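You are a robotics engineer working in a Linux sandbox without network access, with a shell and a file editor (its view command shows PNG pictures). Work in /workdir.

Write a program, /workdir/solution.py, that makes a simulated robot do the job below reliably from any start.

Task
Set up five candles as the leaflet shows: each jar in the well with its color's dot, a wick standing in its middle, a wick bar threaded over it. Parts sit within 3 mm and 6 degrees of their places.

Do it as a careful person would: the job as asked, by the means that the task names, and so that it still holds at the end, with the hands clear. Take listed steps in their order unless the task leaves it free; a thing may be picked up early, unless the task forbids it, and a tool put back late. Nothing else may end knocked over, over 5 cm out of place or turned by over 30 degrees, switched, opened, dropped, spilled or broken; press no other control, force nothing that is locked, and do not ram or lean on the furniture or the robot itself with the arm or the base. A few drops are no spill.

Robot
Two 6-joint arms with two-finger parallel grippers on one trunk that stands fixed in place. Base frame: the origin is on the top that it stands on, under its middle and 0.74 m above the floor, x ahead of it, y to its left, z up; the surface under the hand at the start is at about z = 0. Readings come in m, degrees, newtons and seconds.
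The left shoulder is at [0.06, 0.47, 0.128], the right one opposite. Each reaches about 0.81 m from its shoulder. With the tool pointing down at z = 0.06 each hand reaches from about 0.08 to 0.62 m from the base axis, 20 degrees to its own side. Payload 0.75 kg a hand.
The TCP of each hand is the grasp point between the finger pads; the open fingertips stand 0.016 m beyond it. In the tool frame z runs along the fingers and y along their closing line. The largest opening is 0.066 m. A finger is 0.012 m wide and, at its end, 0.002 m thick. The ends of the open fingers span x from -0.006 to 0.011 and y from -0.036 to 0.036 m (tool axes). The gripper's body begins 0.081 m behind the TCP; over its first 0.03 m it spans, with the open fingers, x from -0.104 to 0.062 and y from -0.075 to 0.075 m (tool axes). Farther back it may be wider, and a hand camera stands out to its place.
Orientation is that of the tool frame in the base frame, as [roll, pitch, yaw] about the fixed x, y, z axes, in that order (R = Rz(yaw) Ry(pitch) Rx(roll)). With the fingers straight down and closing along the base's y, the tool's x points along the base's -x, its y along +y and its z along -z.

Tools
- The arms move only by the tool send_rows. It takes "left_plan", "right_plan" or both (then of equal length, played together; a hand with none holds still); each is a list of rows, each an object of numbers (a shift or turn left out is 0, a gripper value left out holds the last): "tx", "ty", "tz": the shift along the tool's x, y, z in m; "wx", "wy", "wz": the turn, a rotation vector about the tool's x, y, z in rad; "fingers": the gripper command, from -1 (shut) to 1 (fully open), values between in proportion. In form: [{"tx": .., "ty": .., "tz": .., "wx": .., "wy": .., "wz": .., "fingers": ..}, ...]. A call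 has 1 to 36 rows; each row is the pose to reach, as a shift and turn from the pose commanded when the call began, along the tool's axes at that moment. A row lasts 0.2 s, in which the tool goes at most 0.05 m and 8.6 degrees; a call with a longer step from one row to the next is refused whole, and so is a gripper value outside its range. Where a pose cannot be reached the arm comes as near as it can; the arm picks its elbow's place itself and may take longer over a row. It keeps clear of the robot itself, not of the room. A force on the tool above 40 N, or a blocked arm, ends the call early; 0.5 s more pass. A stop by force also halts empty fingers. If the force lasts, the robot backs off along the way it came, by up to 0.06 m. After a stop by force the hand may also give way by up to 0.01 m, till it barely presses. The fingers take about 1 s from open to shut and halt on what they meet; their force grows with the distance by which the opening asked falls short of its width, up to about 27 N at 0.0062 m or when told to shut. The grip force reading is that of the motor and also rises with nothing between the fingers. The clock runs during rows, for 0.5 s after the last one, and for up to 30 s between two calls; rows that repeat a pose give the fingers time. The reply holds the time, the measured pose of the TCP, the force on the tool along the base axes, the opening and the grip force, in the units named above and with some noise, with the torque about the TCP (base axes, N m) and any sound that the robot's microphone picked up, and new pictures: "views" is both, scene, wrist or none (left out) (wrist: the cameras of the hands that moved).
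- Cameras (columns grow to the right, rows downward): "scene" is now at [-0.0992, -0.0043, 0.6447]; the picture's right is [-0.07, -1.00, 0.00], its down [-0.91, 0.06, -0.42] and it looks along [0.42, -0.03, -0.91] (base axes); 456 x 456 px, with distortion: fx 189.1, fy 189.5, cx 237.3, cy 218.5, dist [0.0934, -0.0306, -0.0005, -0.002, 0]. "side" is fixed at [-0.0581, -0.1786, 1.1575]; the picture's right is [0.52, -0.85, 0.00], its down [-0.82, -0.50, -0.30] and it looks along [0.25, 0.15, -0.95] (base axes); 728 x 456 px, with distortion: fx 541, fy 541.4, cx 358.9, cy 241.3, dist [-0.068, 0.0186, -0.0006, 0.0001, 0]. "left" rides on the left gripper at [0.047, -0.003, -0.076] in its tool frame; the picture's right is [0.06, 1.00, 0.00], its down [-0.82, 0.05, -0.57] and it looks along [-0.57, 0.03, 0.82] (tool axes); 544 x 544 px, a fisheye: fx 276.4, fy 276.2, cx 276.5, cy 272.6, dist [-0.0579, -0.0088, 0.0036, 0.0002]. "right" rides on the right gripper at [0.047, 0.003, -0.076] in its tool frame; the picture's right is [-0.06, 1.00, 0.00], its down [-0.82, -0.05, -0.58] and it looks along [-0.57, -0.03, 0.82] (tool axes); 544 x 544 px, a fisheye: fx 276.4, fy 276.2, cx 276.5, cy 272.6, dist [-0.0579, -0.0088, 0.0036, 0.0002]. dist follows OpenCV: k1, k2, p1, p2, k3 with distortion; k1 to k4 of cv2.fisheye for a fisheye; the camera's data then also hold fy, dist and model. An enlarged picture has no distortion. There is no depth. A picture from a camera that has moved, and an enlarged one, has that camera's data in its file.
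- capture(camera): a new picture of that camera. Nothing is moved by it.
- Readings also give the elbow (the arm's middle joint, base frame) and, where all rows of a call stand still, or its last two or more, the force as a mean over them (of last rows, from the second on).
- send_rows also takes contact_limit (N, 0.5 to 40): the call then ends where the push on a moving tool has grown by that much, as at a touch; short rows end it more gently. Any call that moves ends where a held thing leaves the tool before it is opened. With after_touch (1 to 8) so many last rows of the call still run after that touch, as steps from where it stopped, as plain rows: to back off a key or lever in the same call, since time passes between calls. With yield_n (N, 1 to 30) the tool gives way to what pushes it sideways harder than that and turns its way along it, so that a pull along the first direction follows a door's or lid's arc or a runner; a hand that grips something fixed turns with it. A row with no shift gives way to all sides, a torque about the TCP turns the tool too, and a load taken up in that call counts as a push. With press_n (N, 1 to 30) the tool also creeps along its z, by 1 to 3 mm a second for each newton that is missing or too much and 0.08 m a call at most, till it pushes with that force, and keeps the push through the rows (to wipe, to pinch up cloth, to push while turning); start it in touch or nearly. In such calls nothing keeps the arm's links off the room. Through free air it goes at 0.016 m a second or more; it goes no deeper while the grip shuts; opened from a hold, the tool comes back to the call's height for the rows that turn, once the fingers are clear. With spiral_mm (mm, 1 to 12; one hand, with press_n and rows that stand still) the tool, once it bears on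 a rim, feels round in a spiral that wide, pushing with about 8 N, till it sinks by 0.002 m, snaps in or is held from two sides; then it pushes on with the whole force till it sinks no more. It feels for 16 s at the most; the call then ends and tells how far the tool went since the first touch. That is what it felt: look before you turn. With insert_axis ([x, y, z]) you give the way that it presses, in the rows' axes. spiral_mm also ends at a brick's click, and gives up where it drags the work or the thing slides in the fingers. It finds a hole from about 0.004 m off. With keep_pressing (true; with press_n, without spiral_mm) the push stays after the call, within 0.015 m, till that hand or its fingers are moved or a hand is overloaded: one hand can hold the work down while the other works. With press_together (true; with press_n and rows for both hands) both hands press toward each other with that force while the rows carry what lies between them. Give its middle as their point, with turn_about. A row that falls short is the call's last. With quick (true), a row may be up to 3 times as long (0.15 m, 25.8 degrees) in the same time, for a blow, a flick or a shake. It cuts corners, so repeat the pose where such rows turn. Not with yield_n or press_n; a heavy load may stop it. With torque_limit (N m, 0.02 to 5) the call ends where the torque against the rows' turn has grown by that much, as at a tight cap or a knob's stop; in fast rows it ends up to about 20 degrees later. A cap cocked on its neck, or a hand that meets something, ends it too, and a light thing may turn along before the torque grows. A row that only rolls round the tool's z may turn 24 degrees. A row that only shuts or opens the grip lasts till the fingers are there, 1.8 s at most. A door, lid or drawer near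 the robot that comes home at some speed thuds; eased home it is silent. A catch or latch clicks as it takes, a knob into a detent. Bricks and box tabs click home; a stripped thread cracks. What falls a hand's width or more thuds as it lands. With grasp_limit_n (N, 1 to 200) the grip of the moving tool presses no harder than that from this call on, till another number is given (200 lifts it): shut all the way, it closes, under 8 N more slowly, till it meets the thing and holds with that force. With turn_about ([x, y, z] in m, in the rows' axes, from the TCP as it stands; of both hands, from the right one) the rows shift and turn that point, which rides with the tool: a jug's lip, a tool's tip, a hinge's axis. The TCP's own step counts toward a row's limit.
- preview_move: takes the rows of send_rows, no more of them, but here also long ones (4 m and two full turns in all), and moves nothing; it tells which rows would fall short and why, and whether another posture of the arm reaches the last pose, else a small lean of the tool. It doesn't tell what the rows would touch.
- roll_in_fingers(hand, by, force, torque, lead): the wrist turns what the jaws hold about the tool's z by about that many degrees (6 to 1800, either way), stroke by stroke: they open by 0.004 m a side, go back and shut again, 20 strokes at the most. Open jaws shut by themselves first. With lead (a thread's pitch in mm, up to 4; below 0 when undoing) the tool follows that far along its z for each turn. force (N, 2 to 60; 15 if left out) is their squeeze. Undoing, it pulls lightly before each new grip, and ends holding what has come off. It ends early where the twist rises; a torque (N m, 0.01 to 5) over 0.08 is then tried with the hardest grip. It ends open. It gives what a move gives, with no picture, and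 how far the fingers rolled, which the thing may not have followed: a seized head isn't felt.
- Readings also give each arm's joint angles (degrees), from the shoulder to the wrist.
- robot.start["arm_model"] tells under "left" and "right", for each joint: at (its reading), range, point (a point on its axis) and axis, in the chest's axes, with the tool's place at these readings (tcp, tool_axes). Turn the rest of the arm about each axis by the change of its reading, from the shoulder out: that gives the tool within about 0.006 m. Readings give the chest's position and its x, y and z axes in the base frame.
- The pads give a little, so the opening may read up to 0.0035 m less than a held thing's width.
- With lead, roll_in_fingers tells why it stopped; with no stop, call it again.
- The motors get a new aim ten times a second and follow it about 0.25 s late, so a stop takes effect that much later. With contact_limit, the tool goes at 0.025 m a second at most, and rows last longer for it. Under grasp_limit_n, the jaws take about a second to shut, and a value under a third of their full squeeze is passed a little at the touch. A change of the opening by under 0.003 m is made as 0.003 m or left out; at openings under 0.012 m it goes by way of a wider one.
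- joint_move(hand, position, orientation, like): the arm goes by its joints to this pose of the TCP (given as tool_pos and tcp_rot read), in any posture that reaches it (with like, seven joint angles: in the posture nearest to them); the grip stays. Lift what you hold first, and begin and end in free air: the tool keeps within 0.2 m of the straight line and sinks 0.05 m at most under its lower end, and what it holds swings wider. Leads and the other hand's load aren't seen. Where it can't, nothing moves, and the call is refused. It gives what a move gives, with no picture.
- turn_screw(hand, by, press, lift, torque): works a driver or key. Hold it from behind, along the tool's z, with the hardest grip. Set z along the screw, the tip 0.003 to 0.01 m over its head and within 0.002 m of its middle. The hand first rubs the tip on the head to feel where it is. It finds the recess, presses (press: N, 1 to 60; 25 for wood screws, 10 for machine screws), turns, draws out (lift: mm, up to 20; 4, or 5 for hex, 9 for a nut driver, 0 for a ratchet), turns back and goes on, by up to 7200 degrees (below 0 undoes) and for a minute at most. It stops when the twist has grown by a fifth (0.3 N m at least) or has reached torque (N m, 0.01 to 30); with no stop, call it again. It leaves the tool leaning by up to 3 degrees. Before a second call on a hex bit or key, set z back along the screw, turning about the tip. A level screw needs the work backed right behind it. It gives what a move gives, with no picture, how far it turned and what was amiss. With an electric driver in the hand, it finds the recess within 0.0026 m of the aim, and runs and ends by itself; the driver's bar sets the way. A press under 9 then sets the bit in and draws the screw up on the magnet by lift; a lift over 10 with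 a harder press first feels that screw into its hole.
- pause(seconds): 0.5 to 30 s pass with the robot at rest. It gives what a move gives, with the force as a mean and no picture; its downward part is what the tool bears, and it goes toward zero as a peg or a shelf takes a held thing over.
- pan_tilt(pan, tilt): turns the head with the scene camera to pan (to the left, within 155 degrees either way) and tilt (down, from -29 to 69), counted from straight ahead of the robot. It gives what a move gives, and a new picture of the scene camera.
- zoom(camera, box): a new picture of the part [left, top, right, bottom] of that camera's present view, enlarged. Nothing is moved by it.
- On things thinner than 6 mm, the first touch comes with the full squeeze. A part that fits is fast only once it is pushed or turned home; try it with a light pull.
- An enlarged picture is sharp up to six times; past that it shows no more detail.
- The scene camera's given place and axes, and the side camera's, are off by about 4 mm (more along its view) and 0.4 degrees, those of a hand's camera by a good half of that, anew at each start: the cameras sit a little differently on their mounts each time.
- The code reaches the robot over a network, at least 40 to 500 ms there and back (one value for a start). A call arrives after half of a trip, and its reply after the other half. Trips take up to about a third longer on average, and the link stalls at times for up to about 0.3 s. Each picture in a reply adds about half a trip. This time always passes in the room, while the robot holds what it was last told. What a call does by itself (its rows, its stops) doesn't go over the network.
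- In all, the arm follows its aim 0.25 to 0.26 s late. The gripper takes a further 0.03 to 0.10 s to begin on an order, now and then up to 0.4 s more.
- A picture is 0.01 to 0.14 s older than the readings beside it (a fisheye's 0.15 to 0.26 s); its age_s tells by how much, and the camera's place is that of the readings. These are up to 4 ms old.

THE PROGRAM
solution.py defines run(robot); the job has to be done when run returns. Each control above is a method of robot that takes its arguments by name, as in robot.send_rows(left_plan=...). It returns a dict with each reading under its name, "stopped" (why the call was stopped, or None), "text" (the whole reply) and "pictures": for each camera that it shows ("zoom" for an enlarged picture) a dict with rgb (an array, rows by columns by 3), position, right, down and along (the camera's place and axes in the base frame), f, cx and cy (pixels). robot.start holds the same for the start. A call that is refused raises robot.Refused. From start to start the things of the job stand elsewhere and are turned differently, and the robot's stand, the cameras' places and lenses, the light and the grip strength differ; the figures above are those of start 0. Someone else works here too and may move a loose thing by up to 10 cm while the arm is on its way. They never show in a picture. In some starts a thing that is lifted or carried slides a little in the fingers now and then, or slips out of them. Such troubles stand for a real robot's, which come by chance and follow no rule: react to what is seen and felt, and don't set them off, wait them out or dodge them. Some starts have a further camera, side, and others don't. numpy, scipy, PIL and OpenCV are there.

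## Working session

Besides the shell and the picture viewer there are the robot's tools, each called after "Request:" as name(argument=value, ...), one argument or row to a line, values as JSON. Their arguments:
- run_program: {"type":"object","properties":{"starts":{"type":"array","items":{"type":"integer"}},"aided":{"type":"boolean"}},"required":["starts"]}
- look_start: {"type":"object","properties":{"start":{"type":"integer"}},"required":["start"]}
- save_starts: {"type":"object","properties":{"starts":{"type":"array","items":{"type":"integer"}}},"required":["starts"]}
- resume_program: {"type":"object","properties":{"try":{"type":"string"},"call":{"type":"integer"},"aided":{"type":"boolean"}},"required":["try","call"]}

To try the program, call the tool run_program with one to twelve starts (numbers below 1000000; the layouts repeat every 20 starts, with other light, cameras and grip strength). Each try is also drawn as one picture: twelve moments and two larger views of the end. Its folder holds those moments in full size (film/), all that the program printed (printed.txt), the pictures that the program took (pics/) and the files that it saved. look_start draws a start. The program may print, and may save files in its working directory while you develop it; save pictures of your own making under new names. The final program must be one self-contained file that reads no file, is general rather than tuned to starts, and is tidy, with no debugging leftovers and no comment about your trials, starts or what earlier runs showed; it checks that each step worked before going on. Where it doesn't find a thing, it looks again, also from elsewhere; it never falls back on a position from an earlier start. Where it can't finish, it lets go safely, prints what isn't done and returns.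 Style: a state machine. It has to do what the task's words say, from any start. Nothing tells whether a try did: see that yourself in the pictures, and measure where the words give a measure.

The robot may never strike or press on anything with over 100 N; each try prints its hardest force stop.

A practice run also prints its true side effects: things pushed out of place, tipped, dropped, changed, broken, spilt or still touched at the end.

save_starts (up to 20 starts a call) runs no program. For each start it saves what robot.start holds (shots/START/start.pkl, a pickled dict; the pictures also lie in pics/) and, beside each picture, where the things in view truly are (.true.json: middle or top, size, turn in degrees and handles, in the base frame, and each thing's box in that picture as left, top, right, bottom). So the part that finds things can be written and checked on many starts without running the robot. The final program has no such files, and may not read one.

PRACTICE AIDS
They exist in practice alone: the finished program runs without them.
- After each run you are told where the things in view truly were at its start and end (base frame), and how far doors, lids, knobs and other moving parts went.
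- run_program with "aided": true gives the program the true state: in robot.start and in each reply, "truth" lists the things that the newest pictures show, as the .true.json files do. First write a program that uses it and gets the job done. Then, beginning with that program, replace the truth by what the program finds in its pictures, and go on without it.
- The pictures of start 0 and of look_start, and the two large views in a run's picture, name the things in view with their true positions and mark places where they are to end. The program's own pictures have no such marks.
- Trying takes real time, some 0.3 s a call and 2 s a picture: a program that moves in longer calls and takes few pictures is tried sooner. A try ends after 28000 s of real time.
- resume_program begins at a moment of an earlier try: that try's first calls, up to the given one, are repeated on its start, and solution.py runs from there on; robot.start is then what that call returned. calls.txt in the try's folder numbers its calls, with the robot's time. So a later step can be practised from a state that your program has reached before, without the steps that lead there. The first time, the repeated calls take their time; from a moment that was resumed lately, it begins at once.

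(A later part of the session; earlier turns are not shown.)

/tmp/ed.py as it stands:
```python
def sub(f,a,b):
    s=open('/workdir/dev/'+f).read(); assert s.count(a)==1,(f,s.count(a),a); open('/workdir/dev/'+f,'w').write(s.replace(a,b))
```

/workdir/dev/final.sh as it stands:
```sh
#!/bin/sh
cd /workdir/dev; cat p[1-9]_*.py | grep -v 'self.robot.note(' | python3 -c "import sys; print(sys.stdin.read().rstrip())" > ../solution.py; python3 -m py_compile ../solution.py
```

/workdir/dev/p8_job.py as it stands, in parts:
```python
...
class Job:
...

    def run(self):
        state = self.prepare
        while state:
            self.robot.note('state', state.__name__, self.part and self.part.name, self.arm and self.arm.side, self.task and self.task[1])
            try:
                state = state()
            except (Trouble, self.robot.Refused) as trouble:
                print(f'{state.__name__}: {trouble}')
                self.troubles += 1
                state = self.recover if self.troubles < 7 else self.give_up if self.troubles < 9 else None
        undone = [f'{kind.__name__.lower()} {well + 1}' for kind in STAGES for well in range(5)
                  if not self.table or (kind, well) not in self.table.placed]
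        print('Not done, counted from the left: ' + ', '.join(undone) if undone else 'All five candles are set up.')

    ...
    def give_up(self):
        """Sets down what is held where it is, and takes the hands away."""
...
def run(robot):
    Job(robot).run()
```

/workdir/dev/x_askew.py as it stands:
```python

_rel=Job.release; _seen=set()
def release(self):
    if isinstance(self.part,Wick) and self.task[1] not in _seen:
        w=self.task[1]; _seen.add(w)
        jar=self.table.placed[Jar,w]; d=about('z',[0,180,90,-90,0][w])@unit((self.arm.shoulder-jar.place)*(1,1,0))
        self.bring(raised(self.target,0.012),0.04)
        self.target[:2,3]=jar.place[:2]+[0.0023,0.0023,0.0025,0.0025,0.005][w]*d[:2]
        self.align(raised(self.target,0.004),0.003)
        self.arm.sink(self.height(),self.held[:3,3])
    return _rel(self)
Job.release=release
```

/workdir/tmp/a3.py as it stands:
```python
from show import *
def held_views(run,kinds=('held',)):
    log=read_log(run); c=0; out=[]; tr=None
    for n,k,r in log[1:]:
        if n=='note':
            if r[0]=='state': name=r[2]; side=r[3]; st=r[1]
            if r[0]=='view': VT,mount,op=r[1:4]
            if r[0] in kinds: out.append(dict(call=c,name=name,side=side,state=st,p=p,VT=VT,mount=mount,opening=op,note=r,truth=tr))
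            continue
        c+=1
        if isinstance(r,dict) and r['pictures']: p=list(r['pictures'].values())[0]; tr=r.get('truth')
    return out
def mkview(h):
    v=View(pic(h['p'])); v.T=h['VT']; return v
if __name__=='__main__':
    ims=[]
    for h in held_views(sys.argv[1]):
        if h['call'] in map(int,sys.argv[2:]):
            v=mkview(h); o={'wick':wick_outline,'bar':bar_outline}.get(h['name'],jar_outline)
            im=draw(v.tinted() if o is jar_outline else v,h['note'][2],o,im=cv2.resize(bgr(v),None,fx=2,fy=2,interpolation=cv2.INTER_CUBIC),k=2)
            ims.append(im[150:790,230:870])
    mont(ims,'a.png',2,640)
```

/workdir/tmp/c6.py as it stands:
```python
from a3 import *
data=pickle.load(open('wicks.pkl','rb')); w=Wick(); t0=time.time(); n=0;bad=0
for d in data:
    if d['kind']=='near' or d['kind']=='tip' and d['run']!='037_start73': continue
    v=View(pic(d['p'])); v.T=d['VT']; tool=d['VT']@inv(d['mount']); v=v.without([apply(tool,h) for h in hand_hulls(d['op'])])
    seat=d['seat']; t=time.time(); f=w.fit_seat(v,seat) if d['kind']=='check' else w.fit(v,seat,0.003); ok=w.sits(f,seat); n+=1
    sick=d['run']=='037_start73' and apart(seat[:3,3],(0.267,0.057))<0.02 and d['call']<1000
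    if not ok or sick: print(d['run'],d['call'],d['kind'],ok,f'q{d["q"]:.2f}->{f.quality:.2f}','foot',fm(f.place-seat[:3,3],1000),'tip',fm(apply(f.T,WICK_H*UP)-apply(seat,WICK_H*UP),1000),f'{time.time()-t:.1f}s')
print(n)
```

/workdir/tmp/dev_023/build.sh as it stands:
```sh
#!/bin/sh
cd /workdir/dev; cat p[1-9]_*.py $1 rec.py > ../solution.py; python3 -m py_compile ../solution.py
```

```bash
cd /tmp && cat > e3.py <<'E'
from ed import sub
sub('p8_job.py','''    def run(self):
        state = self.prepare
''','''    def run(self):
        """Whatever goes wrong in a state leads to recover and, if it keeps going wrong, to give_up."""
        state = self.prepare
''')
sub('p8_job.py','except (Trouble, self.robot.Refused) as trouble:','except Exception as trouble:')
E
python3 e3.py; cd /workdir; sh dev/final.sh; awk 'length>120{print FILENAME": "FNR": "length}' solution.py; python3 -m pyflakes solution.py 2>&1 | head; sh dev/build.sh x_askew.py
```

```text
python3.13: No module named pyflakes
```

Request:
run_program(
  starts=[73,51,65,68],
)

```text
start 73: the program ran to its end; ended at 1365 s after 790 calls; force stops 0; side effects: none; picture: runs/039_start73/film.png
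truly, at the start (base frame, m): red candle jar middle [0.169, -0.37, 0.031], turned -140.0 degrees; waxed wick middle [0.358, -0.151, 0.051], turned -92.0 degrees; wick bar middle [0.485, 0.072, 0.008], turned -107.0 degrees; yellow candle jar middle [0.405, -0.48, 0.031], turned -13.0 degrees; waxed wick middle [0.357, -0.191, 0.051], turned -92.0 degrees; wick bar middle [0.463, -0.166, 0.008], turned -66.0 degrees; green candle jar middle [0.119, 0.139, 0.031], turned -58.0 degrees; waxed wick middle [0.355, -0.231, 0.051], turned -92.0 degrees; wick bar middle [0.328, 0.213, 0.008], turned -175.0 degrees; blue candle jar middle [0.525, 0.253, 0.031], turned -111.0 degrees; waxed wick middle [0.354, -0.271, 0.051], turned -92.0 degrees; wick bar middle [0.414, -0.023, 0.008], turned 173.0 degrees; purple candle jar middle [0.245, 0.32, 0.031], turned 109.0 degrees; waxed wick middle [0.352, -0.311, 0.051], turned -92.0 degrees; wick bar middle [0.41, 0.179, 0.008], turned 121.0 degrees; leaflet middle [0.607, -0.415, 0.133], turned -90.0 degrees
truly, at the end (base frame, m): red candle jar middle [0.261, 0.064, 0.04], turned 144.0 degrees; waxed wick middle [0.26, -0.018, 0.061], turned -135.0 degrees; wick bar middle [0.263, -0.264, 0.074], turned 180.0 degrees; yellow candle jar middle [0.261, -0.018, 0.04], turned 47.0 degrees; waxed wick middle [0.261, -0.264, 0.061], turned -91.0 degrees; wick bar middle [0.259, -0.017, 0.074], turned 180.0 degrees; green candle jar middle [0.26, -0.1, 0.04], turned -88.0 degrees; waxed wick middle [0.26, -0.183, 0.061], turned -76.0 degrees; wick bar middle [0.26, -0.183, 0.074], turned 0.0 degrees; blue candle jar middle [0.26, -0.183, 0.04], turned 174.0 degrees; waxed wick middle [0.26, -0.1, 0.061], turned -91.0 degrees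; wick bar middle [0.26, -0.1, 0.074], turned 180.0 degrees; purple candle jar middle [0.261, -0.263, 0.04], turned 48.0 degrees; waxed wick middle [0.26, 0.064, 0.061], turned -31.0 degrees; wick bar middle [0.26, 0.064, 0.074], turned 180.0 degrees; red mosaic tile middle [0.257, 0.5, 0.008], turned -65.0 degrees
check: the wick is not in its place
check: the wick is not in its place
check: the wick is not in its place
check: the wick is not in its place
All five candles are set up.

start 51: the program ran to its end; ended at 1257 s after 629 calls; force stops 0; side effects: none; picture: runs/039_start51/film.png
truly, at the start (base frame, m): red candle jar middle [0.259, -0.5, 0.031], turned -47.0 degrees; waxed wick middle [0.365, -0.265, 0.051], turned -89.0 degrees; wick bar middle [0.518, 0.078, 0.008], turned 23.0 degrees; yellow candle jar middle [0.321, -0.625, 0.031], turned 64.0 degrees; waxed wick middle [0.365, -0.305, 0.051], turned -89.0 degrees; wick bar middle [0.436, -0.123, 0.008], turned 148.0 degrees; green candle jar middle [0.22, 0.094, 0.031], turned 111.0 degrees; waxed wick middle [0.366, -0.345, 0.051], turned -89.0 degrees; wick bar middle [0.359, -0.091, 0.008], turned 78.0 degrees; blue candle jar middle [0.316, 0.079, 0.031], turned -64.0 degrees; waxed wick middle [0.367, -0.385, 0.051], turned -89.0 degrees; wick bar middle [0.528, -0.085, 0.008], turned -149.0 degrees; purple candle jar middle [0.267, 0.241, 0.031], turned 169.0 degrees; waxed wick middle [0.368, -0.425, 0.051], turned -89.0 degrees; wick bar middle [0.469, -0.212, 0.008], turned -23.0 degrees; purple mosaic tile middle [0.374, 0.508, 0.008], turned 110.0 degrees
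truly, at the end (base frame, m): red candle jar middle [0.26, -0.036, 0.04], turned 13.0 degrees; waxed wick middle [0.26, -0.036, 0.061], turned -104.0 degrees; wick bar middle [0.261, -0.363, 0.074], turned -180.0 degrees; yellow candle jar middle [0.261, -0.117, 0.04], turned 154.0 degrees; waxed wick middle [0.261, -0.117, 0.061], turned -161.0 degrees; wick bar middle [0.26, -0.199, 0.074], turned -180.0 degrees; green candle jar middle [0.26, -0.2, 0.04], turned 97.0 degrees; waxed wick middle [0.259, -0.363, 0.061], turned 0.0 degrees; wick bar middle [0.26, -0.036, 0.074], turned 0.0 degrees; blue candle jar middle [0.26, -0.283, 0.04], turned -80.0 degrees; waxed wick middle [0.259, -0.283, 0.061], turned -52.0 degrees; wick bar middle [0.26, -0.281, 0.074], turned -180.0 degrees; purple candle jar middle [0.259, -0.364, 0.04], turned 138.0 degrees; waxed wick middle [0.26, -0.2, 0.061], turned -136.0 degrees; wick bar middle [0.262, -0.118, 0.074], turned 0.0 degrees; blue mosaic tile middle [0.26, 0.5, 0.008], turned -10.0 degrees
check: the wick is not in its place
check: the wick is not in its place
check: the wick is not in its place
check: the wick is not in its place
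All five candles are set up.

start 65: the program ran to its end; ended at 1232 s after 605 calls; force stops 0; side effects: none; picture: runs/039_start65/film.png
truly, at the start (base frame, m): red candle jar middle [0.281, -0.508, 0.031], turned 103.0 degrees; waxed wick middle [0.381, -0.233, 0.051], turned -109.0 degrees; wick bar middle [0.37, -0.147, 0.008], turned 150.0 degrees; yellow candle jar middle [0.243, -0.632, 0.031], turned -36.0 degrees; waxed wick middle [0.368, -0.27, 0.051], turned -109.0 degrees; wick bar middle [0.111, 0.117, 0.008], turned -173.0 degrees; green candle jar middle [0.147, 0.209, 0.031], turned 148.0 degrees; waxed wick middle [0.355, -0.308, 0.051], turned -109.0 degrees; wick bar middle [0.498, 0.055, 0.008], turned -10.0 degrees; blue candle jar middle [0.308, 0.147, 0.031], turned -78.0 degrees; waxed wick middle [0.342, -0.346, 0.051], turned -109.0 degrees; wick bar middle [0.36, -0.053, 0.008], turned -177.0 degrees; purple candle jar middle [0.329, 0.256, 0.031], turned 96.0 degrees; waxed wick middle [0.329, -0.384, 0.051], turned -109.0 degrees; wick bar middle [0.349, 0.028, 0.008], turned 82.0 degrees; white mosaic tile middle [0.31, 0.45, 0.008], turned -105.0 degrees
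truly, at the end (base frame, m): red candle jar middle [0.21, 0.013, 0.04], turned -168.0 degrees; waxed wick middle [0.21, -0.067, 0.061], turned -76.0 degrees; wick bar middle [0.212, -0.15, 0.074], turned -180.0 degrees; yellow candle jar middle [0.21, -0.067, 0.04], turned 85.0 degrees; waxed wick middle [0.21, 0.013, 0.061], turned -119.0 degrees; wick bar middle [0.209, -0.231, 0.074], turned 0.0 degrees; green candle jar middle [0.211, -0.15, 0.04], turned 134.0 degrees; waxed wick middle [0.211, -0.151, 0.061], turned -105.0 degrees; wick bar middle [0.211, -0.313, 0.074], turned -180.0 degrees; blue candle jar middle [0.21, -0.231, 0.04], turned -93.0 degrees; waxed wick middle [0.21, -0.231, 0.061], turned -104.0 degrees; wick bar middle [0.209, -0.068, 0.074], turned -180.0 degrees; purple candle jar middle [0.21, -0.314, 0.04], turned 126.0 degrees; waxed wick middle [0.209, -0.313, 0.061], turned -75.0 degrees; wick bar middle [0.211, 0.013, 0.074], turned -180.0 degrees; blue mosaic tile middle [0.21, 0.55, 0.008], turned -10.0 degrees
check: the wick is not in its place
All five candles are set up.

start 68: the program ran to its end; ended at 1254 s after 641 calls; force stops 0; side effects: none; picture: runs/039_start68/film.png
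truly, at the start (base frame, m): red candle jar middle [0.215, -0.502, 0.031], turned -80.0 degrees; waxed wick middle [0.358, -0.194, 0.051], turned -86.0 degrees; wick bar middle [0.369, -0.006, 0.008], turned -168.0 degrees; yellow candle jar middle [0.341, -0.448, 0.031], turned -153.0 degrees; waxed wick middle [0.361, -0.234, 0.051], turned -86.0 degrees; wick bar middle [0.396, 0.224, 0.008], turned -87.0 degrees; green candle jar middle [0.068, 0.137, 0.031], turned 37.0 degrees; waxed wick middle [0.364, -0.274, 0.051], turned -86.0 degrees; wick bar middle [0.319, -0.115, 0.008], turned -59.0 degrees; blue candle jar middle [0.324, 0.101, 0.031], turned 120.0 degrees; waxed wick middle [0.367, -0.314, 0.051], turned -86.0 degrees; wick bar middle [0.309, -0.047, 0.008], turned -178.0 degrees; purple candle jar middle [0.224, 0.234, 0.031], turned 158.0 degrees; waxed wick middle [0.37, -0.354, 0.051], turned -86.0 degrees; wick bar middle [0.474, 0.086, 0.008], turned 39.0 degrees; pouring slate middle [0.204, -0.1, 0.009], turned -90.0 degrees
truly, at the end (base frame, m): red candle jar middle [0.21, 0.064, 0.04], turned 11.0 degrees; waxed wick middle [0.21, -0.017, 0.061], turned -87.0 degrees; wick bar middle [0.21, -0.1, 0.074], turned 180.0 degrees; yellow candle jar middle [0.211, -0.017, 0.04], turned -77.0 degrees; waxed wick middle [0.21, -0.101, 0.061], turned -164.0 degrees; wick bar middle [0.211, 0.064, 0.074], turned 0.0 degrees; green candle jar middle [0.21, -0.101, 0.04], turned 52.0 degrees; waxed wick middle [0.21, -0.263, 0.061], turned -44.0 degrees; wick bar middle [0.209, -0.017, 0.074], turned -180.0 degrees; blue candle jar middle [0.21, -0.181, 0.04], turned 120.0 degrees; waxed wick middle [0.21, -0.18, 0.061], turned -91.0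 degrees; wick bar middle [0.211, -0.18, 0.074], turned 180.0 degrees; purple candle jar middle [0.211, -0.263, 0.04], turned -157.0 degrees; waxed wick middle [0.21, 0.065, 0.061], turned -29.0 degrees; wick bar middle [0.21, -0.263, 0.074], turned -180.0 degrees; red mosaic tile middle [0.207, 0.5, 0.008], turned -65.0 degrees
check: the wick is not in its place
check: the wick is not in its place
check: the wick is not in its place
All five candles are set up.
```

```bash
cd /workdir/tmp && python3 show.py 039_start73 200 800 plan,lose | cut -c1-140 | head -50; cat res.py | head -40
```

```text
215 plan purple jar right cost0.0 tilt0 at[140 1 52] goal[265 -271 9]
247 plan wick right cost3.4 tilt20 at[361 -323 90] goal[267 57 16]
290 lose p324 wick [267.0 55.1 15.7] lean0.0 yaw75 -> wick[267.1 55.2 15.7] lean8.8 yaw-0 missing0
291 plan wick left cost4.0 tilt9 at[271 65 98] goal[267 57 16]
319 plan wick right cost1.8 tilt0 at[364 -157 89] goal[266 -25 16]
371 lose p407 wick [267.6 -22.1 15.7] lean0.0 yaw60 -> wick[267.1 -23.1 15.9] lean8.8 yaw0 missing0
372 plan wick right cost4.8 tilt19 at[267 -35 99] goal[266 -25 16]
397 plan wick right cost2.2 tilt10 at[358 -278 90] goal[266 -107 16]
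442 plan wick right cost2.2 tilt10 at[360 -239 90] goal[266 -189 16]
489 lose p527 wick [263.4 -187.5 15.7] lean0.0 yaw60 -> wick[264.3 -188.6 15.8] lean8.8 yaw0 missing0
490 plan wick right cost7.3 tilt9 at[274 -197 98] goal[266 -189 16]
514 plan wick right cost4.5 tilt30 at[363 -202 89] goal[265 -271 16]
549 lose p587 wick [262.0 -275.9 15.7] lean0.0 yaw45 -> wick[262.1 -274.6 20.3] lean28.7 yaw-4 missing0
550 plan wick right cost8.2 tilt19 at[289 -244 93] goal[265 -271 16]
575 plan bar left cost3.2 tilt0 at[419 170 20] goal[267 57 65]
604 plan bar right cost3.7 tilt0 at[469 -173 20] goal[266 -25 65]
647 plan bar right cost4.3 tilt10 at[421 -31 21] goal[266 -107 65]
674 plan bar left cost7.2 tilt0 at[338 206 20] goal[120 -60 0]
694 plan bar right cost3.9 tilt10 at[119 -59 21] goal[266 -189 65]
730 plan bar left cost7.7 tilt20 at[493 65 21] goal[120 60 0]
751 plan bar right cost3.3 tilt0 at[121 62 22] goal[265 -271 65]
"""Judges the end of aided runs by the last true places, and sums up the troubles."""
from show import *
for run in sorted(sum([glob.glob(f'/workdir/runs/{a}*') for a in sys.argv[1:]],[])):
    name=run.split('/')[-1]; L=lines(name); st=[(c,eval(s)) for c,t,s in L if t=='state']
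    n=Counter(s[0] for c,s in st)
    ev=[f'{c}:{s.split("[")[0][5:].strip()}' for c,t,s in L if t=='lose']
    print(name,f"calls{L[-1][0]} jar{n['insert_jar']} wick{n['insert_wick']} thread{n['thread_bar']} seat{n['seat_bar']} put{n['put_down']} surv{n['survey']} rev{n['review']} lost",ev)
```

```bash
cd /workdir/tmp && sed -i 's/else w.fit(v,seat,0.003)/else w.fit_in_jar(v,seat,0.003)/' c6.py && python3 c6.py | tail; cd /workdir; sh dev/final.sh; awk 'length>120{print FILENAME": "FNR": "length}' solution.py; grep -n "note(\|pickle\|open(\|truth" solution.py; wc -l solution.py; md5sum solution.py; cp solution.py tmp/final_a.py
```

```text
037_start73 739 check False q0.91->1.00 foot [-0.0 -2.3 0.7] tip [4.7 10.0 -0.3] 3.5s
037_start73 752 tip False q0.64->0.31 foot [0.1 -2.2 0.6] tip [0.7 -1.9 0.6] 0.0s
037_start73 826 check False q0.70->0.39 foot [0.3 0.4 0.5] tip [12.0 16.2 -1.7] 3.5s
037_start73 857 tip False q0.39->0.21 foot [1.2 0.3 0.1] tip [1.4 0.1 0.1] 0.0s
037_start73 859 tip False q0.42->0.20 foot [0.8 0.3 -0.8] tip [0.2 0.5 -0.8] 0.0s
037_start73 877 check False q0.70->0.55 foot [0.5 0.6 0.4] tip [-22.9 8.1 -3.0] 3.2s
037_start73 880 check False q0.61->0.30 foot [-15.1 13.0 0.2] tip [-15.3 13.2 0.2] 3.6s
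037_start73 919 check False q0.69->0.34 foot [-17.0 -14.3 0.0] tip [-17.3 -14.5 0.0] 3.0s
037_start73 923 check False q0.61->0.31 foot [-0.6 -1.4 -1.6] tip [24.9 22.0 -8.6] 3.4s
185
1126:    def reopen(self, task):
1537:            table.reopen((Wick, self.task[1]))
1830:            self.table.reopen((Wick, self.task[1]))
1915:                table.reopen((kind, well))
1931 solution.py
9cb88bd9a249e0e43393b65bdcad585b  solution.py
```

Request:
run_program(
  starts=[101,102,103,104,105,106,107,108,109,110],
)

```text
start 101: the program ran to its end; ended at 1031 s after 504 calls; force stops 0; side effects: none; picture: runs/040_start101/film.png
truly, at the start (base frame, m): red candle jar middle [0.377, -0.425, 0.031], turned -48.0 degrees; waxed wick middle [0.381, -0.182, 0.051], turned -85.0 degrees; wick bar middle [0.376, 0.067, 0.008], turned 87.0 degrees; yellow candle jar middle [0.264, -0.506, 0.031], turned -89.0 degrees; waxed wick middle [0.384, -0.222, 0.051], turned -85.0 degrees; wick bar middle [0.366, -0.055, 0.008], turned 163.0 degrees; green candle jar middle [0.103, 0.248, 0.031], turned 80.0 degrees; waxed wick middle [0.387, -0.262, 0.051], turned -85.0 degrees; wick bar middle [0.381, -0.001, 0.008], turned 1.0 degrees; blue candle jar middle [0.358, 0.198, 0.031], turned -89.0 degrees; waxed wick middle [0.391, -0.302, 0.051], turned -85.0 degrees; wick bar middle [0.48, -0.114, 0.008], turned -64.0 degrees; purple candle jar middle [0.299, 0.322, 0.031], turned -76.0 degrees; waxed wick middle [0.394, -0.342, 0.051], turned -85.0 degrees; wick bar middle [0.494, 0.005, 0.008], turned -84.0 degrees; wick holder middle [0.387, -0.262, 0.006], turned -85.0 degrees
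truly, at the end (base frame, m): red candle jar middle [0.26, 0.065, 0.04], turned 12.0 degrees; waxed wick middle [0.261, -0.018, 0.061], turned -104.0 degrees; wick bar middle [0.26, 0.065, 0.074], turned -180.0 degrees; yellow candle jar middle [0.26, -0.017, 0.04], turned -15.0 degrees; waxed wick middle [0.259, -0.101, 0.061], turned -104.0 degrees; wick bar middle [0.26, -0.017, 0.074], turned -180.0 degrees; green candle jar middle [0.26, -0.101, 0.04], turned 79.0 degrees; waxed wick middle [0.261, -0.181, 0.061], turned -104.0 degrees; wick bar middle [0.261, -0.182, 0.074], turned 0.0 degrees; blue candle jar middle [0.261, -0.181, 0.04], turned -165.0 degrees; waxed wick middle [0.26, -0.264, 0.061], turned -59.0 degrees; wick bar middle [0.26, -0.101, 0.074], turned 180.0 degrees; purple candle jar middle [0.261, -0.264, 0.04], turned -167.0 degrees; waxed wick middle [0.26, 0.064, 0.061], turned -76.0 degrees; wick bar middle [0.26, -0.263, 0.074], turned -180.0 degrees; red mosaic tile middle [0.257, 0.5, 0.008], turned -65.0 degrees
All five candles are set up.

start 102: the program ran to its end; ended at 978 s after 511 calls; force stops 0; side effects: none; picture: runs/040_start102/film.png
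truly, at the start (base frame, m): red candle jar middle [0.44, -0.451, 0.031], turned 166.0 degrees; waxed wick middle [0.418, -0.193, 0.051], turned -100.0 degrees; wick bar middle [0.403, 0.063, 0.008], turned -89.0 degrees; yellow candle jar middle [0.258, -0.405, 0.031], turned 128.0 degrees; waxed wick middle [0.411, -0.233, 0.051], turned -100.0 degrees; wick bar middle [0.485, -0.061, 0.008], turned 38.0 degrees; green candle jar middle [0.528, 0.245, 0.031], turned -1.0 degrees; waxed wick middle [0.405, -0.272, 0.051], turned -100.0 degrees; wick bar middle [0.402, -0.035, 0.008], turned -70.0 degrees; blue candle jar middle [0.314, 0.294, 0.031], turned -96.0 degrees; waxed wick middle [0.398, -0.311, 0.051], turned -100.0 degrees; wick bar middle [0.336, 0.174, 0.008], turned -156.0 degrees; purple candle jar middle [0.232, 0.172, 0.031], turned 42.0 degrees; waxed wick middle [0.391, -0.351, 0.051], turned -100.0 degrees; wick bar middle [0.453, 0.113, 0.008], turned -89.0 degrees; pouring slate middle [0.254, -0.1, 0.009], turned -90.0 degrees
truly, at the end (base frame, m): red candle jar middle [0.26, 0.064, 0.04], turned -119.0 degrees; waxed wick middle [0.26, -0.017, 0.061], turned -104.0 degrees; wick bar middle [0.26, 0.063, 0.074], turned 0.0 degrees; yellow candle jar middle [0.261, -0.018, 0.04], turned 173.0 degrees; waxed wick middle [0.26, -0.1, 0.061], turned -104.0 degrees; wick bar middle [0.261, -0.181, 0.074], turned 0.0 degrees; green candle jar middle [0.261, -0.101, 0.04], turned -46.0 degrees; waxed wick middle [0.261, -0.181, 0.061], turned -104.0 degrees; wick bar middle [0.259, -0.099, 0.074], turned -180.0 degrees; blue candle jar middle [0.261, -0.182, 0.04], turned 168.0 degrees; waxed wick middle [0.26, -0.263, 0.061], turned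 -74.0 degrees; wick bar middle [0.26, -0.265, 0.074], turned 0.0 degrees; purple candle jar middle [0.261, -0.263, 0.04], turned 12.0 degrees; waxed wick middle [0.259, 0.063, 0.061], turned -76.0 degrees; wick bar middle [0.26, -0.018, 0.074], turned 0.0 degrees; red mosaic tile middle [0.257, 0.5, 0.008], turned -65.0 degrees
All five candles are set up.

start 103: the program ran to its end; ended at 817 s after 515 calls; force stops 0; side effects: none; picture: runs/040_start103/film.png
truly, at the start (base frame, m): red candle jar middle [0.232, -0.497, 0.031], turned -131.0 degrees; waxed wick middle [0.309, -0.106, 0.051], turned -87.0 degrees; wick bar middle [0.32, 0.148, 0.008], turned 13.0 degrees; yellow candle jar middle [0.211, -0.403, 0.031], turned -156.0 degrees; waxed wick middle [0.311, -0.146, 0.051], turned -87.0 degrees; wick bar middle [0.337, 0.097, 0.008], turned -2.0 degrees; green candle jar middle [0.397, 0.324, 0.031], turned 162.0 degrees; waxed wick middle [0.313, -0.186, 0.051], turned -87.0 degrees; wick bar middle [0.465, 0.095, 0.008], turned 125.0 degrees; blue candle jar middle [0.194, 0.263, 0.031], turned -74.0 degrees; waxed wick middle [0.315, -0.225, 0.051], turned -87.0 degrees; wick bar middle [0.289, 0.016, 0.008], turned 93.0 degrees; purple candle jar middle [0.304, 0.353, 0.031], turned -128.0 degrees; waxed wick middle [0.317, -0.265, 0.051], turned -87.0 degrees; wick bar middle [0.415, -0.061, 0.008], turned -47.0 degrees; wick holder middle [0.313, -0.186, 0.006], turned -87.0 degrees
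truly, at the end (base frame, m): red candle jar middle [0.21, 0.114, 0.04], turned -25.0 degrees; waxed wick middle [0.21, -0.051, 0.061], turned -90.0 degrees; wick bar middle [0.211, -0.132, 0.074], turned 180.0 degrees; yellow candle jar middle [0.21, 0.033, 0.04], turned -95.0 degrees; waxed wick middle [0.21, -0.133, 0.061], turned -105.0 degrees; wick bar middle [0.211, 0.112, 0.074], turned 0.0 degrees; green candle jar middle [0.21, -0.051, 0.04], turned 118.0 degrees; waxed wick middle [0.211, -0.214, 0.061], turned -75.0 degrees; wick bar middle [0.21, 0.031, 0.074], turned 180.0 degrees; blue candle jar middle [0.21, -0.133, 0.04], turned -89.0 degrees; waxed wick middle [0.21, 0.032, 0.061], turned -76.0 degrees; wick bar middle [0.21, -0.213, 0.074], turned 0.0 degrees; purple candle jar middle [0.211, -0.213, 0.04], turned -114.0 degrees; waxed wick middle [0.21, 0.113, 0.061], turned -76.0 degrees; wick bar middle [0.211, -0.051, 0.074], turned 180.0 degrees; red mosaic tile middle [0.207, 0.55, 0.008], turned -65.0 degrees
All five candles are set up.

start 104: the program ran to its end; ended at 1077 s after 556 calls; force stops 0; side effects: none; picture: runs/040_start104/film.png
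truly, at the start (base frame, m): red candle jar middle [0.241, -0.466, 0.031], turned -97.0 degrees; waxed wick middle [0.421, -0.275, 0.051], turned -98.0 degrees; wick bar middle [0.437, -0.054, 0.008], turned -4.0 degrees; yellow candle jar middle [0.316, -0.585, 0.031], turned 100.0 degrees; waxed wick middle [0.416, -0.314, 0.051], turned -98.0 degrees; wick bar middle [0.234, 0.119, 0.008], turned -29.0 degrees; green candle jar middle [0.13, 0.122, 0.031], turned 96.0 degrees; waxed wick middle [0.41, -0.354, 0.051], turned -98.0 degrees; wick bar middle [0.283, 0.205, 0.008], turned -162.0 degrees; blue candle jar middle [0.334, 0.105, 0.031], turned 160.0 degrees; waxed wick middle [0.404, -0.394, 0.051], turned -98.0 degrees; wick bar middle [0.388, -0.142, 0.008], turned 67.0 degrees; purple candle jar middle [0.394, 0.217, 0.031], turned 111.0 degrees; waxed wick middle [0.398, -0.433, 0.051], turned -98.0 degrees; wick bar middle [0.341, -0.153, 0.008], turned 89.0 degrees; wick holder middle [0.41, -0.354, 0.006], turned -98.0 degrees
truly, at the end (base frame, m): red candle jar middle [0.261, -0.035, 0.04], turned -38.0 degrees; waxed wick middle [0.261, -0.035, 0.061], turned -104.0 degrees; wick bar middle [0.26, -0.036, 0.074], turned 0.0 degrees; yellow candle jar middle [0.26, -0.117, 0.04], turned -169.0 degrees; waxed wick middle [0.26, -0.117, 0.061], turned -104.0 degrees; wick bar middle [0.26, -0.199, 0.074], turned -180.0 degrees; green candle jar middle [0.261, -0.199, 0.04], turned 66.0 degrees; waxed wick middle [0.261, -0.2, 0.061], turned -104.0 degrees; wick bar middle [0.26, -0.28, 0.074], turned 0.0 degrees; blue candle jar middle [0.261, -0.281, 0.04], turned 146.0 degrees; waxed wick middle [0.261, -0.281, 0.061], turned -118.0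 degrees; wick bar middle [0.259, -0.117, 0.074], turned 0.0 degrees; purple candle jar middle [0.261, -0.363, 0.04], turned 36.0 degrees; waxed wick middle [0.26, -0.363, 0.061], turned -75.0 degrees; wick bar middle [0.261, -0.363, 0.074], turned 0.0 degrees; blue mosaic tile middle [0.26, 0.5, 0.008], turned -10.0 degrees
All five candles are set up.

start 105: the program ran to its end; ended at 1091 s after 577 calls; force stops 0; side effects: none; picture: runs/040_start105/film.png
truly, at the start (base frame, m): red candle jar middle [0.281, -0.508, 0.031], turned 103.0 degrees; waxed wick middle [0.381, -0.233, 0.051], turned -109.0 degrees; wick bar middle [0.37, -0.147, 0.008], turned 150.0 degrees; yellow candle jar middle [0.243, -0.632, 0.031], turned -36.0 degrees; waxed wick middle [0.368, -0.27, 0.051], turned -109.0 degrees; wick bar middle [0.111, 0.117, 0.008], turned -173.0 degrees; green candle jar middle [0.147, 0.209, 0.031], turned 148.0 degrees; waxed wick middle [0.355, -0.308, 0.051], turned -109.0 degrees; wick bar middle [0.498, 0.055, 0.008], turned -10.0 degrees; blue candle jar middle [0.308, 0.147, 0.031], turned -78.0 degrees; waxed wick middle [0.342, -0.346, 0.051], turned -109.0 degrees; wick bar middle [0.36, -0.053, 0.008], turned -177.0 degrees; purple candle jar middle [0.329, 0.256, 0.031], turned 96.0 degrees; waxed wick middle [0.329, -0.384, 0.051], turned -109.0 degrees; wick bar middle [0.349, 0.028, 0.008], turned 82.0 degrees; white mosaic tile middle [0.31, 0.45, 0.008], turned -105.0 degrees
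truly, at the end (base frame, m): red candle jar middle [0.21, 0.014, 0.04], turned -167.0 degrees; waxed wick middle [0.209, -0.067, 0.061], turned -76.0 degrees; wick bar middle [0.211, -0.15, 0.074], turned -180.0 degrees; yellow candle jar middle [0.21, -0.067, 0.04], turned 85.0 degrees; waxed wick middle [0.209, 0.014, 0.061], turned -89.0 degrees; wick bar middle [0.21, -0.231, 0.074], turned 0.0 degrees; green candle jar middle [0.21, -0.151, 0.04], turned 134.0 degrees; waxed wick middle [0.21, -0.151, 0.061], turned -104.0 degrees; wick bar middle [0.21, -0.313, 0.074], turned -180.0 degrees; blue candle jar middle [0.21, -0.231, 0.04], turned -97.0 degrees; waxed wick middle [0.21, -0.231, 0.061], turned -104.0 degrees; wick bar middle [0.21, -0.067, 0.074], turned -180.0 degrees; purple candle jar middle [0.21, -0.313, 0.04], turned 127.0 degrees; waxed wick middle [0.209, -0.313, 0.061], turned -73.0 degrees; wick bar middle [0.21, 0.015, 0.074], turned -180.0 degrees; red mosaic tile middle [0.207, 0.45, 0.008], turned -65.0 degrees
All five candles are set up.

start 106: the program ran to its end; ended at 943 s after 538 calls; force stops 0; side effects: none; picture: runs/040_start106/film.png
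truly, at the start (base frame, m): red candle jar middle [0.254, -0.541, 0.031], turned -176.0 degrees; waxed wick middle [0.395, -0.152, 0.051], turned -104.0 degrees; wick bar middle [0.363, 0.051, 0.008], turned -26.0 degrees; yellow candle jar middle [0.346, -0.533, 0.031], turned -10.0 degrees; waxed wick middle [0.386, -0.19, 0.051], turned -104.0 degrees; wick bar middle [0.496, 0.117, 0.008], turned 126.0 degrees; green candle jar middle [0.28, 0.219, 0.031], turned -13.0 degrees; waxed wick middle [0.376, -0.229, 0.051], turned -104.0 degrees; wick bar middle [0.368, 0.188, 0.008], turned 123.0 degrees; blue candle jar middle [0.472, 0.273, 0.031], turned -18.0 degrees; waxed wick middle [0.367, -0.268, 0.051], turned -104.0 degrees; wick bar middle [0.457, -0.071, 0.008], turned -84.0 degrees; purple candle jar middle [0.36, 0.391, 0.031], turned -167.0 degrees; waxed wick middle [0.358, -0.307, 0.051], turned -104.0 degrees; wick bar middle [0.374, -0.091, 0.008], turned 8.0 degrees; pouring slate middle [0.254, -0.1, 0.009], turned -90.0 degrees
truly, at the end (base frame, m): red candle jar middle [0.259, 0.064, 0.04], turned -101.0 degrees; waxed wick middle [0.26, -0.018, 0.061], turned -104.0 degrees; wick bar middle [0.259, -0.264, 0.074], turned -180.0 degrees; yellow candle jar middle [0.26, -0.017, 0.04], turned 65.0 degrees; waxed wick middle [0.26, -0.101, 0.061], turned -103.0 degrees; wick bar middle [0.261, -0.182, 0.074], turned 0.0 degrees; green candle jar middle [0.261, -0.101, 0.04], turned -42.0 degrees; waxed wick middle [0.26, -0.183, 0.061], turned -104.0 degrees; wick bar middle [0.26, 0.064, 0.074], turned -180.0 degrees; blue candle jar middle [0.26, -0.182, 0.04], turned -108.0 degrees; waxed wick middle [0.26, -0.265, 0.061], turned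 -90.0 degrees; wick bar middle [0.259, -0.018, 0.074], turned -180.0 degrees; purple candle jar middle [0.261, -0.264, 0.04], turned 133.0 degrees; waxed wick middle [0.259, 0.064, 0.061], turned -76.0 degrees; wick bar middle [0.259, -0.1, 0.074], turned 0.0 degrees; red mosaic tile middle [0.257, 0.5, 0.008], turned -65.0 degrees
All five candles are set up.

start 107: the program ran to its end; ended at 848 s after 525 calls; force stops 0; side effects: none; picture: runs/040_start107/film.png
truly, at the start (base frame, m): red candle jar middle [0.336, -0.415, 0.031], turned -178.0 degrees; waxed wick middle [0.409, -0.175, 0.051], turned -106.0 degrees; wick bar middle [0.379, -0.04, 0.008], turned 18.0 degrees; yellow candle jar middle [0.425, -0.42, 0.031], turned 53.0 degrees; waxed wick middle [0.398, -0.213, 0.051], turned -106.0 degrees; wick bar middle [0.484, 0.063, 0.008], turned 153.0 degrees; green candle jar middle [0.129, 0.223, 0.031], turned 114.0 degrees; waxed wick middle [0.387, -0.252, 0.051], turned -106.0 degrees; wick bar middle [0.468, -0.173, 0.008], turned -96.0 degrees; blue candle jar middle [0.293, 0.222, 0.031], turned -161.0 degrees; waxed wick middle [0.376, -0.29, 0.051], turned -106.0 degrees; wick bar middle [0.543, 0.157, 0.008], turned 26.0 degrees; purple candle jar middle [0.24, 0.338, 0.031], turned -48.0 degrees; waxed wick middle [0.365, -0.329, 0.051], turned -106.0 degrees; wick bar middle [0.37, -0.092, 0.008], turned 170.0 degrees; pouring slate middle [0.254, -0.1, 0.009], turned -90.0 degrees
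truly, at the end (base frame, m): red candle jar middle [0.26, 0.065, 0.04], turned -120.0 degrees; waxed wick middle [0.26, -0.017, 0.061], turned -104.0 degrees; wick bar middle [0.26, -0.018, 0.074], turned 0.0 degrees; yellow candle jar middle [0.26, -0.017, 0.04], turned 71.0 degrees; waxed wick middle [0.26, -0.1, 0.061], turned -104.0 degrees; wick bar middle [0.26, 0.063, 0.074], turned 180.0 degrees; green candle jar middle [0.26, -0.101, 0.04], turned 117.0 degrees; waxed wick middle [0.26, -0.182, 0.061], turned -103.0 degrees; wick bar middle [0.26, -0.264, 0.074], turned 0.0 degrees; blue candle jar middle [0.26, -0.182, 0.04], turned 169.0 degrees; waxed wick middle [0.261, -0.264, 0.061], turned -90.0 degrees; wick bar middle [0.261, -0.181, 0.074], turned -180.0 degrees; purple candle jar middle [0.26, -0.264, 0.04], turned -137.0 degrees; waxed wick middle [0.26, 0.064, 0.061], turned -75.0 degrees; wick bar middle [0.261, -0.099, 0.074], turned -180.0 degrees; red mosaic tile middle [0.257, 0.5, 0.008], turned -65.0 degrees
All five candles are set up.

start 108: the program ran to its end; ended at 1078 s after 519 calls; force stops 0; side effects: none; picture: runs/040_start108/film.png
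truly, at the start (base frame, m): red candle jar middle [0.215, -0.502, 0.031], turned -80.0 degrees; waxed wick middle [0.358, -0.194, 0.051], turned -86.0 degrees; wick bar middle [0.369, -0.006, 0.008], turned -168.0 degrees; yellow candle jar middle [0.341, -0.448, 0.031], turned -153.0 degrees; waxed wick middle [0.361, -0.234, 0.051], turned -86.0 degrees; wick bar middle [0.396, 0.224, 0.008], turned -87.0 degrees; green candle jar middle [0.068, 0.137, 0.031], turned 37.0 degrees; waxed wick middle [0.364, -0.274, 0.051], turned -86.0 degrees; wick bar middle [0.319, -0.115, 0.008], turned -59.0 degrees; blue candle jar middle [0.324, 0.101, 0.031], turned 120.0 degrees; waxed wick middle [0.367, -0.314, 0.051], turned -86.0 degrees; wick bar middle [0.309, -0.047, 0.008], turned -178.0 degrees; purple candle jar middle [0.224, 0.234, 0.031], turned 158.0 degrees; waxed wick middle [0.37, -0.354, 0.051], turned -86.0 degrees; wick bar middle [0.474, 0.086, 0.008], turned 39.0 degrees; white mosaic tile middle [0.31, 0.5, 0.008], turned -105.0 degrees
truly, at the end (base frame, m): red candle jar middle [0.21, 0.064, 0.04], turned 10.0 degrees; waxed wick middle [0.211, -0.017, 0.061], turned -89.0 degrees; wick bar middle [0.209, -0.1, 0.074], turned -180.0 degrees; yellow candle jar middle [0.21, -0.017, 0.04], turned -78.0 degrees; waxed wick middle [0.21, -0.101, 0.061], turned -89.0 degrees; wick bar middle [0.211, 0.064, 0.074], turned 0.0 degrees; green candle jar middle [0.21, -0.101, 0.04], turned 52.0 degrees; waxed wick middle [0.21, -0.181, 0.061], turned -103.0 degrees; wick bar middle [0.211, -0.018, 0.074], turned -180.0 degrees; blue candle jar middle [0.211, -0.181, 0.04], turned 120.0 degrees; waxed wick middle [0.21, -0.263, 0.061], turned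 -60.0 degrees; wick bar middle [0.209, -0.181, 0.074], turned -180.0 degrees; purple candle jar middle [0.21, -0.263, 0.04], turned -157.0 degrees; waxed wick middle [0.21, 0.065, 0.061], turned -76.0 degrees; wick bar middle [0.21, -0.264, 0.074], turned -180.0 degrees; red mosaic tile middle [0.207, 0.5, 0.008], turned -65.0 degrees
All five candles are set up.

start 109: the program ran to its end; ended at 889 s after 508 calls; force stops 0; side effects: none; picture: runs/040_start109/film.png
truly, at the start (base frame, m): red candle jar middle [0.271, -0.512, 0.031], turned -11.0 degrees; waxed wick middle [0.312, -0.134, 0.051], turned -95.0 degrees; wick bar middle [0.44, -0.062, 0.008], turned 23.0 degrees; yellow candle jar middle [0.298, -0.392, 0.031], turned 129.0 degrees; waxed wick middle [0.309, -0.174, 0.051], turned -95.0 degrees; wick bar middle [0.342, 0.14, 0.008], turned -146.0 degrees; green candle jar middle [0.126, 0.272, 0.031], turned -57.0 degrees; waxed wick middle [0.305, -0.214, 0.051], turned -95.0 degrees; wick bar middle [0.484, 0.032, 0.008], turned -116.0 degrees; blue candle jar middle [0.366, 0.24, 0.031], turned 124.0 degrees; waxed wick middle [0.302, -0.254, 0.051], turned -95.0 degrees; wick bar middle [0.315, 0.029, 0.008], turned 171.0 degrees; purple candle jar middle [0.316, 0.392, 0.031], turned -170.0 degrees; waxed wick middle [0.299, -0.294, 0.051], turned -95.0 degrees; wick bar middle [0.322, -0.068, 0.008], turned -158.0 degrees; wick holder middle [0.305, -0.214, 0.006], turned -95.0 degrees
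truly, at the end (base frame, m): red candle jar middle [0.21, 0.115, 0.04], turned 80.0 degrees; waxed wick middle [0.21, -0.051, 0.061], turned -90.0 degrees; wick bar middle [0.209, -0.132, 0.074], turned 0.0 degrees; yellow candle jar middle [0.211, 0.032, 0.04], turned 178.0 degrees; waxed wick middle [0.21, -0.133, 0.061], turned -104.0 degrees; wick bar middle [0.211, 0.031, 0.074], turned -180.0 degrees; green candle jar middle [0.21, -0.051, 0.04], turned -57.0 degrees; waxed wick middle [0.209, -0.214, 0.061], turned -76.0 degrees; wick bar middle [0.209, -0.213, 0.074], turned 180.0 degrees; blue candle jar middle [0.21, -0.133, 0.04], turned 79.0 degrees; waxed wick middle [0.21, 0.032, 0.061], turned -76.0 degrees; wick bar middle [0.212, 0.114, 0.074], turned 180.0 degrees; purple candle jar middle [0.21, -0.213, 0.04], turned 131.0 degrees; waxed wick middle [0.21, 0.114, 0.061], turned -76.0 degrees; wick bar middle [0.209, -0.05, 0.074], turned -179.0 degrees; red mosaic tile middle [0.207, 0.55, 0.008], turned -65.0 degrees
All five candles are set up.

start 110: the program ran to its end; ended at 772 s after 473 calls; force stops 0; side effects: none; picture: runs/040_start110/film.png
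truly, at the start (base frame, m): red candle jar middle [0.401, -0.625, 0.031], turned -115.0 degrees; waxed wick middle [0.374, -0.383, 0.051], turned -100.0 degrees; wick bar middle [0.266, 0.087, 0.008], turned 121.0 degrees; yellow candle jar middle [0.198, -0.617, 0.031], turned -53.0 degrees; waxed wick middle [0.367, -0.422, 0.051], turned -100.0 degrees; wick bar middle [0.522, -0.065, 0.008], turned 16.0 degrees; green candle jar middle [0.212, -0.033, 0.031], turned -108.0 degrees; waxed wick middle [0.36, -0.461, 0.051], turned -100.0 degrees; wick bar middle [0.456, 0.002, 0.008], turned -48.0 degrees; blue candle jar middle [0.324, -0.041, 0.031], turned -98.0 degrees; waxed wick middle [0.353, -0.501, 0.051], turned -100.0 degrees; wick bar middle [0.499, -0.225, 0.008], turned 96.0 degrees; purple candle jar middle [0.297, 0.181, 0.031], turned -40.0 degrees; waxed wick middle [0.346, -0.54, 0.051], turned -100.0 degrees; wick bar middle [0.41, -0.237, 0.008], turned 40.0 degrees; wick holder middle [0.36, -0.461, 0.006], turned -100.0 degrees
truly, at the end (base frame, m): red candle jar middle [0.261, -0.135, 0.04], turned -11.0 degrees; waxed wick middle [0.26, -0.135, 0.061], turned -103.0 degrees; wick bar middle [0.26, -0.382, 0.074], turned 0.0 degrees; yellow candle jar middle [0.26, -0.217, 0.04], turned 52.0 degrees; waxed wick middle [0.26, -0.3, 0.061], turned -120.0 degrees; wick bar middle [0.26, -0.3, 0.074], turned 0.0 degrees; green candle jar middle [0.26, -0.3, 0.04], turned -123.0 degrees; waxed wick middle [0.261, -0.382, 0.061], turned -136.0 degrees; wick bar middle [0.261, -0.464, 0.074], turned -179.0 degrees; blue candle jar middle [0.261, -0.382, 0.04], turned -99.0 degrees; waxed wick middle [0.26, -0.464, 0.061], turned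 -89.0 degrees; wick bar middle [0.261, -0.218, 0.074], turned 0.0 degrees; purple candle jar middle [0.261, -0.465, 0.04], turned 156.0 degrees; waxed wick middle [0.26, -0.217, 0.061], turned 16.0 degrees; wick bar middle [0.26, -0.136, 0.074], turned 0.0 degrees; blue mosaic tile middle [0.26, 0.4, 0.008], turned -10.0 degrees
All five candles are set up.
```

```bash
cd /workdir && ls runs/040_start101 runs/040_start101/film; ls runs/040_start101/pics | tail -4; cat > tmp/end.py <<'E'
import sys,glob,cv2,numpy as np
rows=[]
for run in sorted(glob.glob(f'/workdir/runs/{sys.argv[1]}_*')):
    fs=sorted(glob.glob(run+'/pics/*_zoom.png'),key=lambda f:int(f.split('/')[-1].split('_')[0]))
    im=cv2.imread(fs[-3]); im=cv2.resize(im,(380,380),interpolation=cv2.INTER_AREA); cv2.putText(im,run.split('start')[-1],(5,25),0,0.8,(255,255,255),2); rows.append(im)
while len(rows)%5: rows.append(rows[0]*0)
cv2.imwrite('/workdir/tmp/a.png',np.vstack([np.hstack(rows[i:i+5]) for i in range(0,len(rows),5)]))
E
python3 tmp/end.py 040
```

```text
runs/040_start101:
calls.txt
film
film.png
pics
printed.txt
solution.py

runs/040_start101/film:
00_0s.png
01_63s.png
02_115s.png
03_195s.png
04_284s.png
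05_383s.png
06_505s.png
07_571s.png
08_645s.png
09_784s.png
10_901s.png
11_1031s.png
536_zoom.json
536_zoom.png
537_zoom.json
537_zoom.png
```

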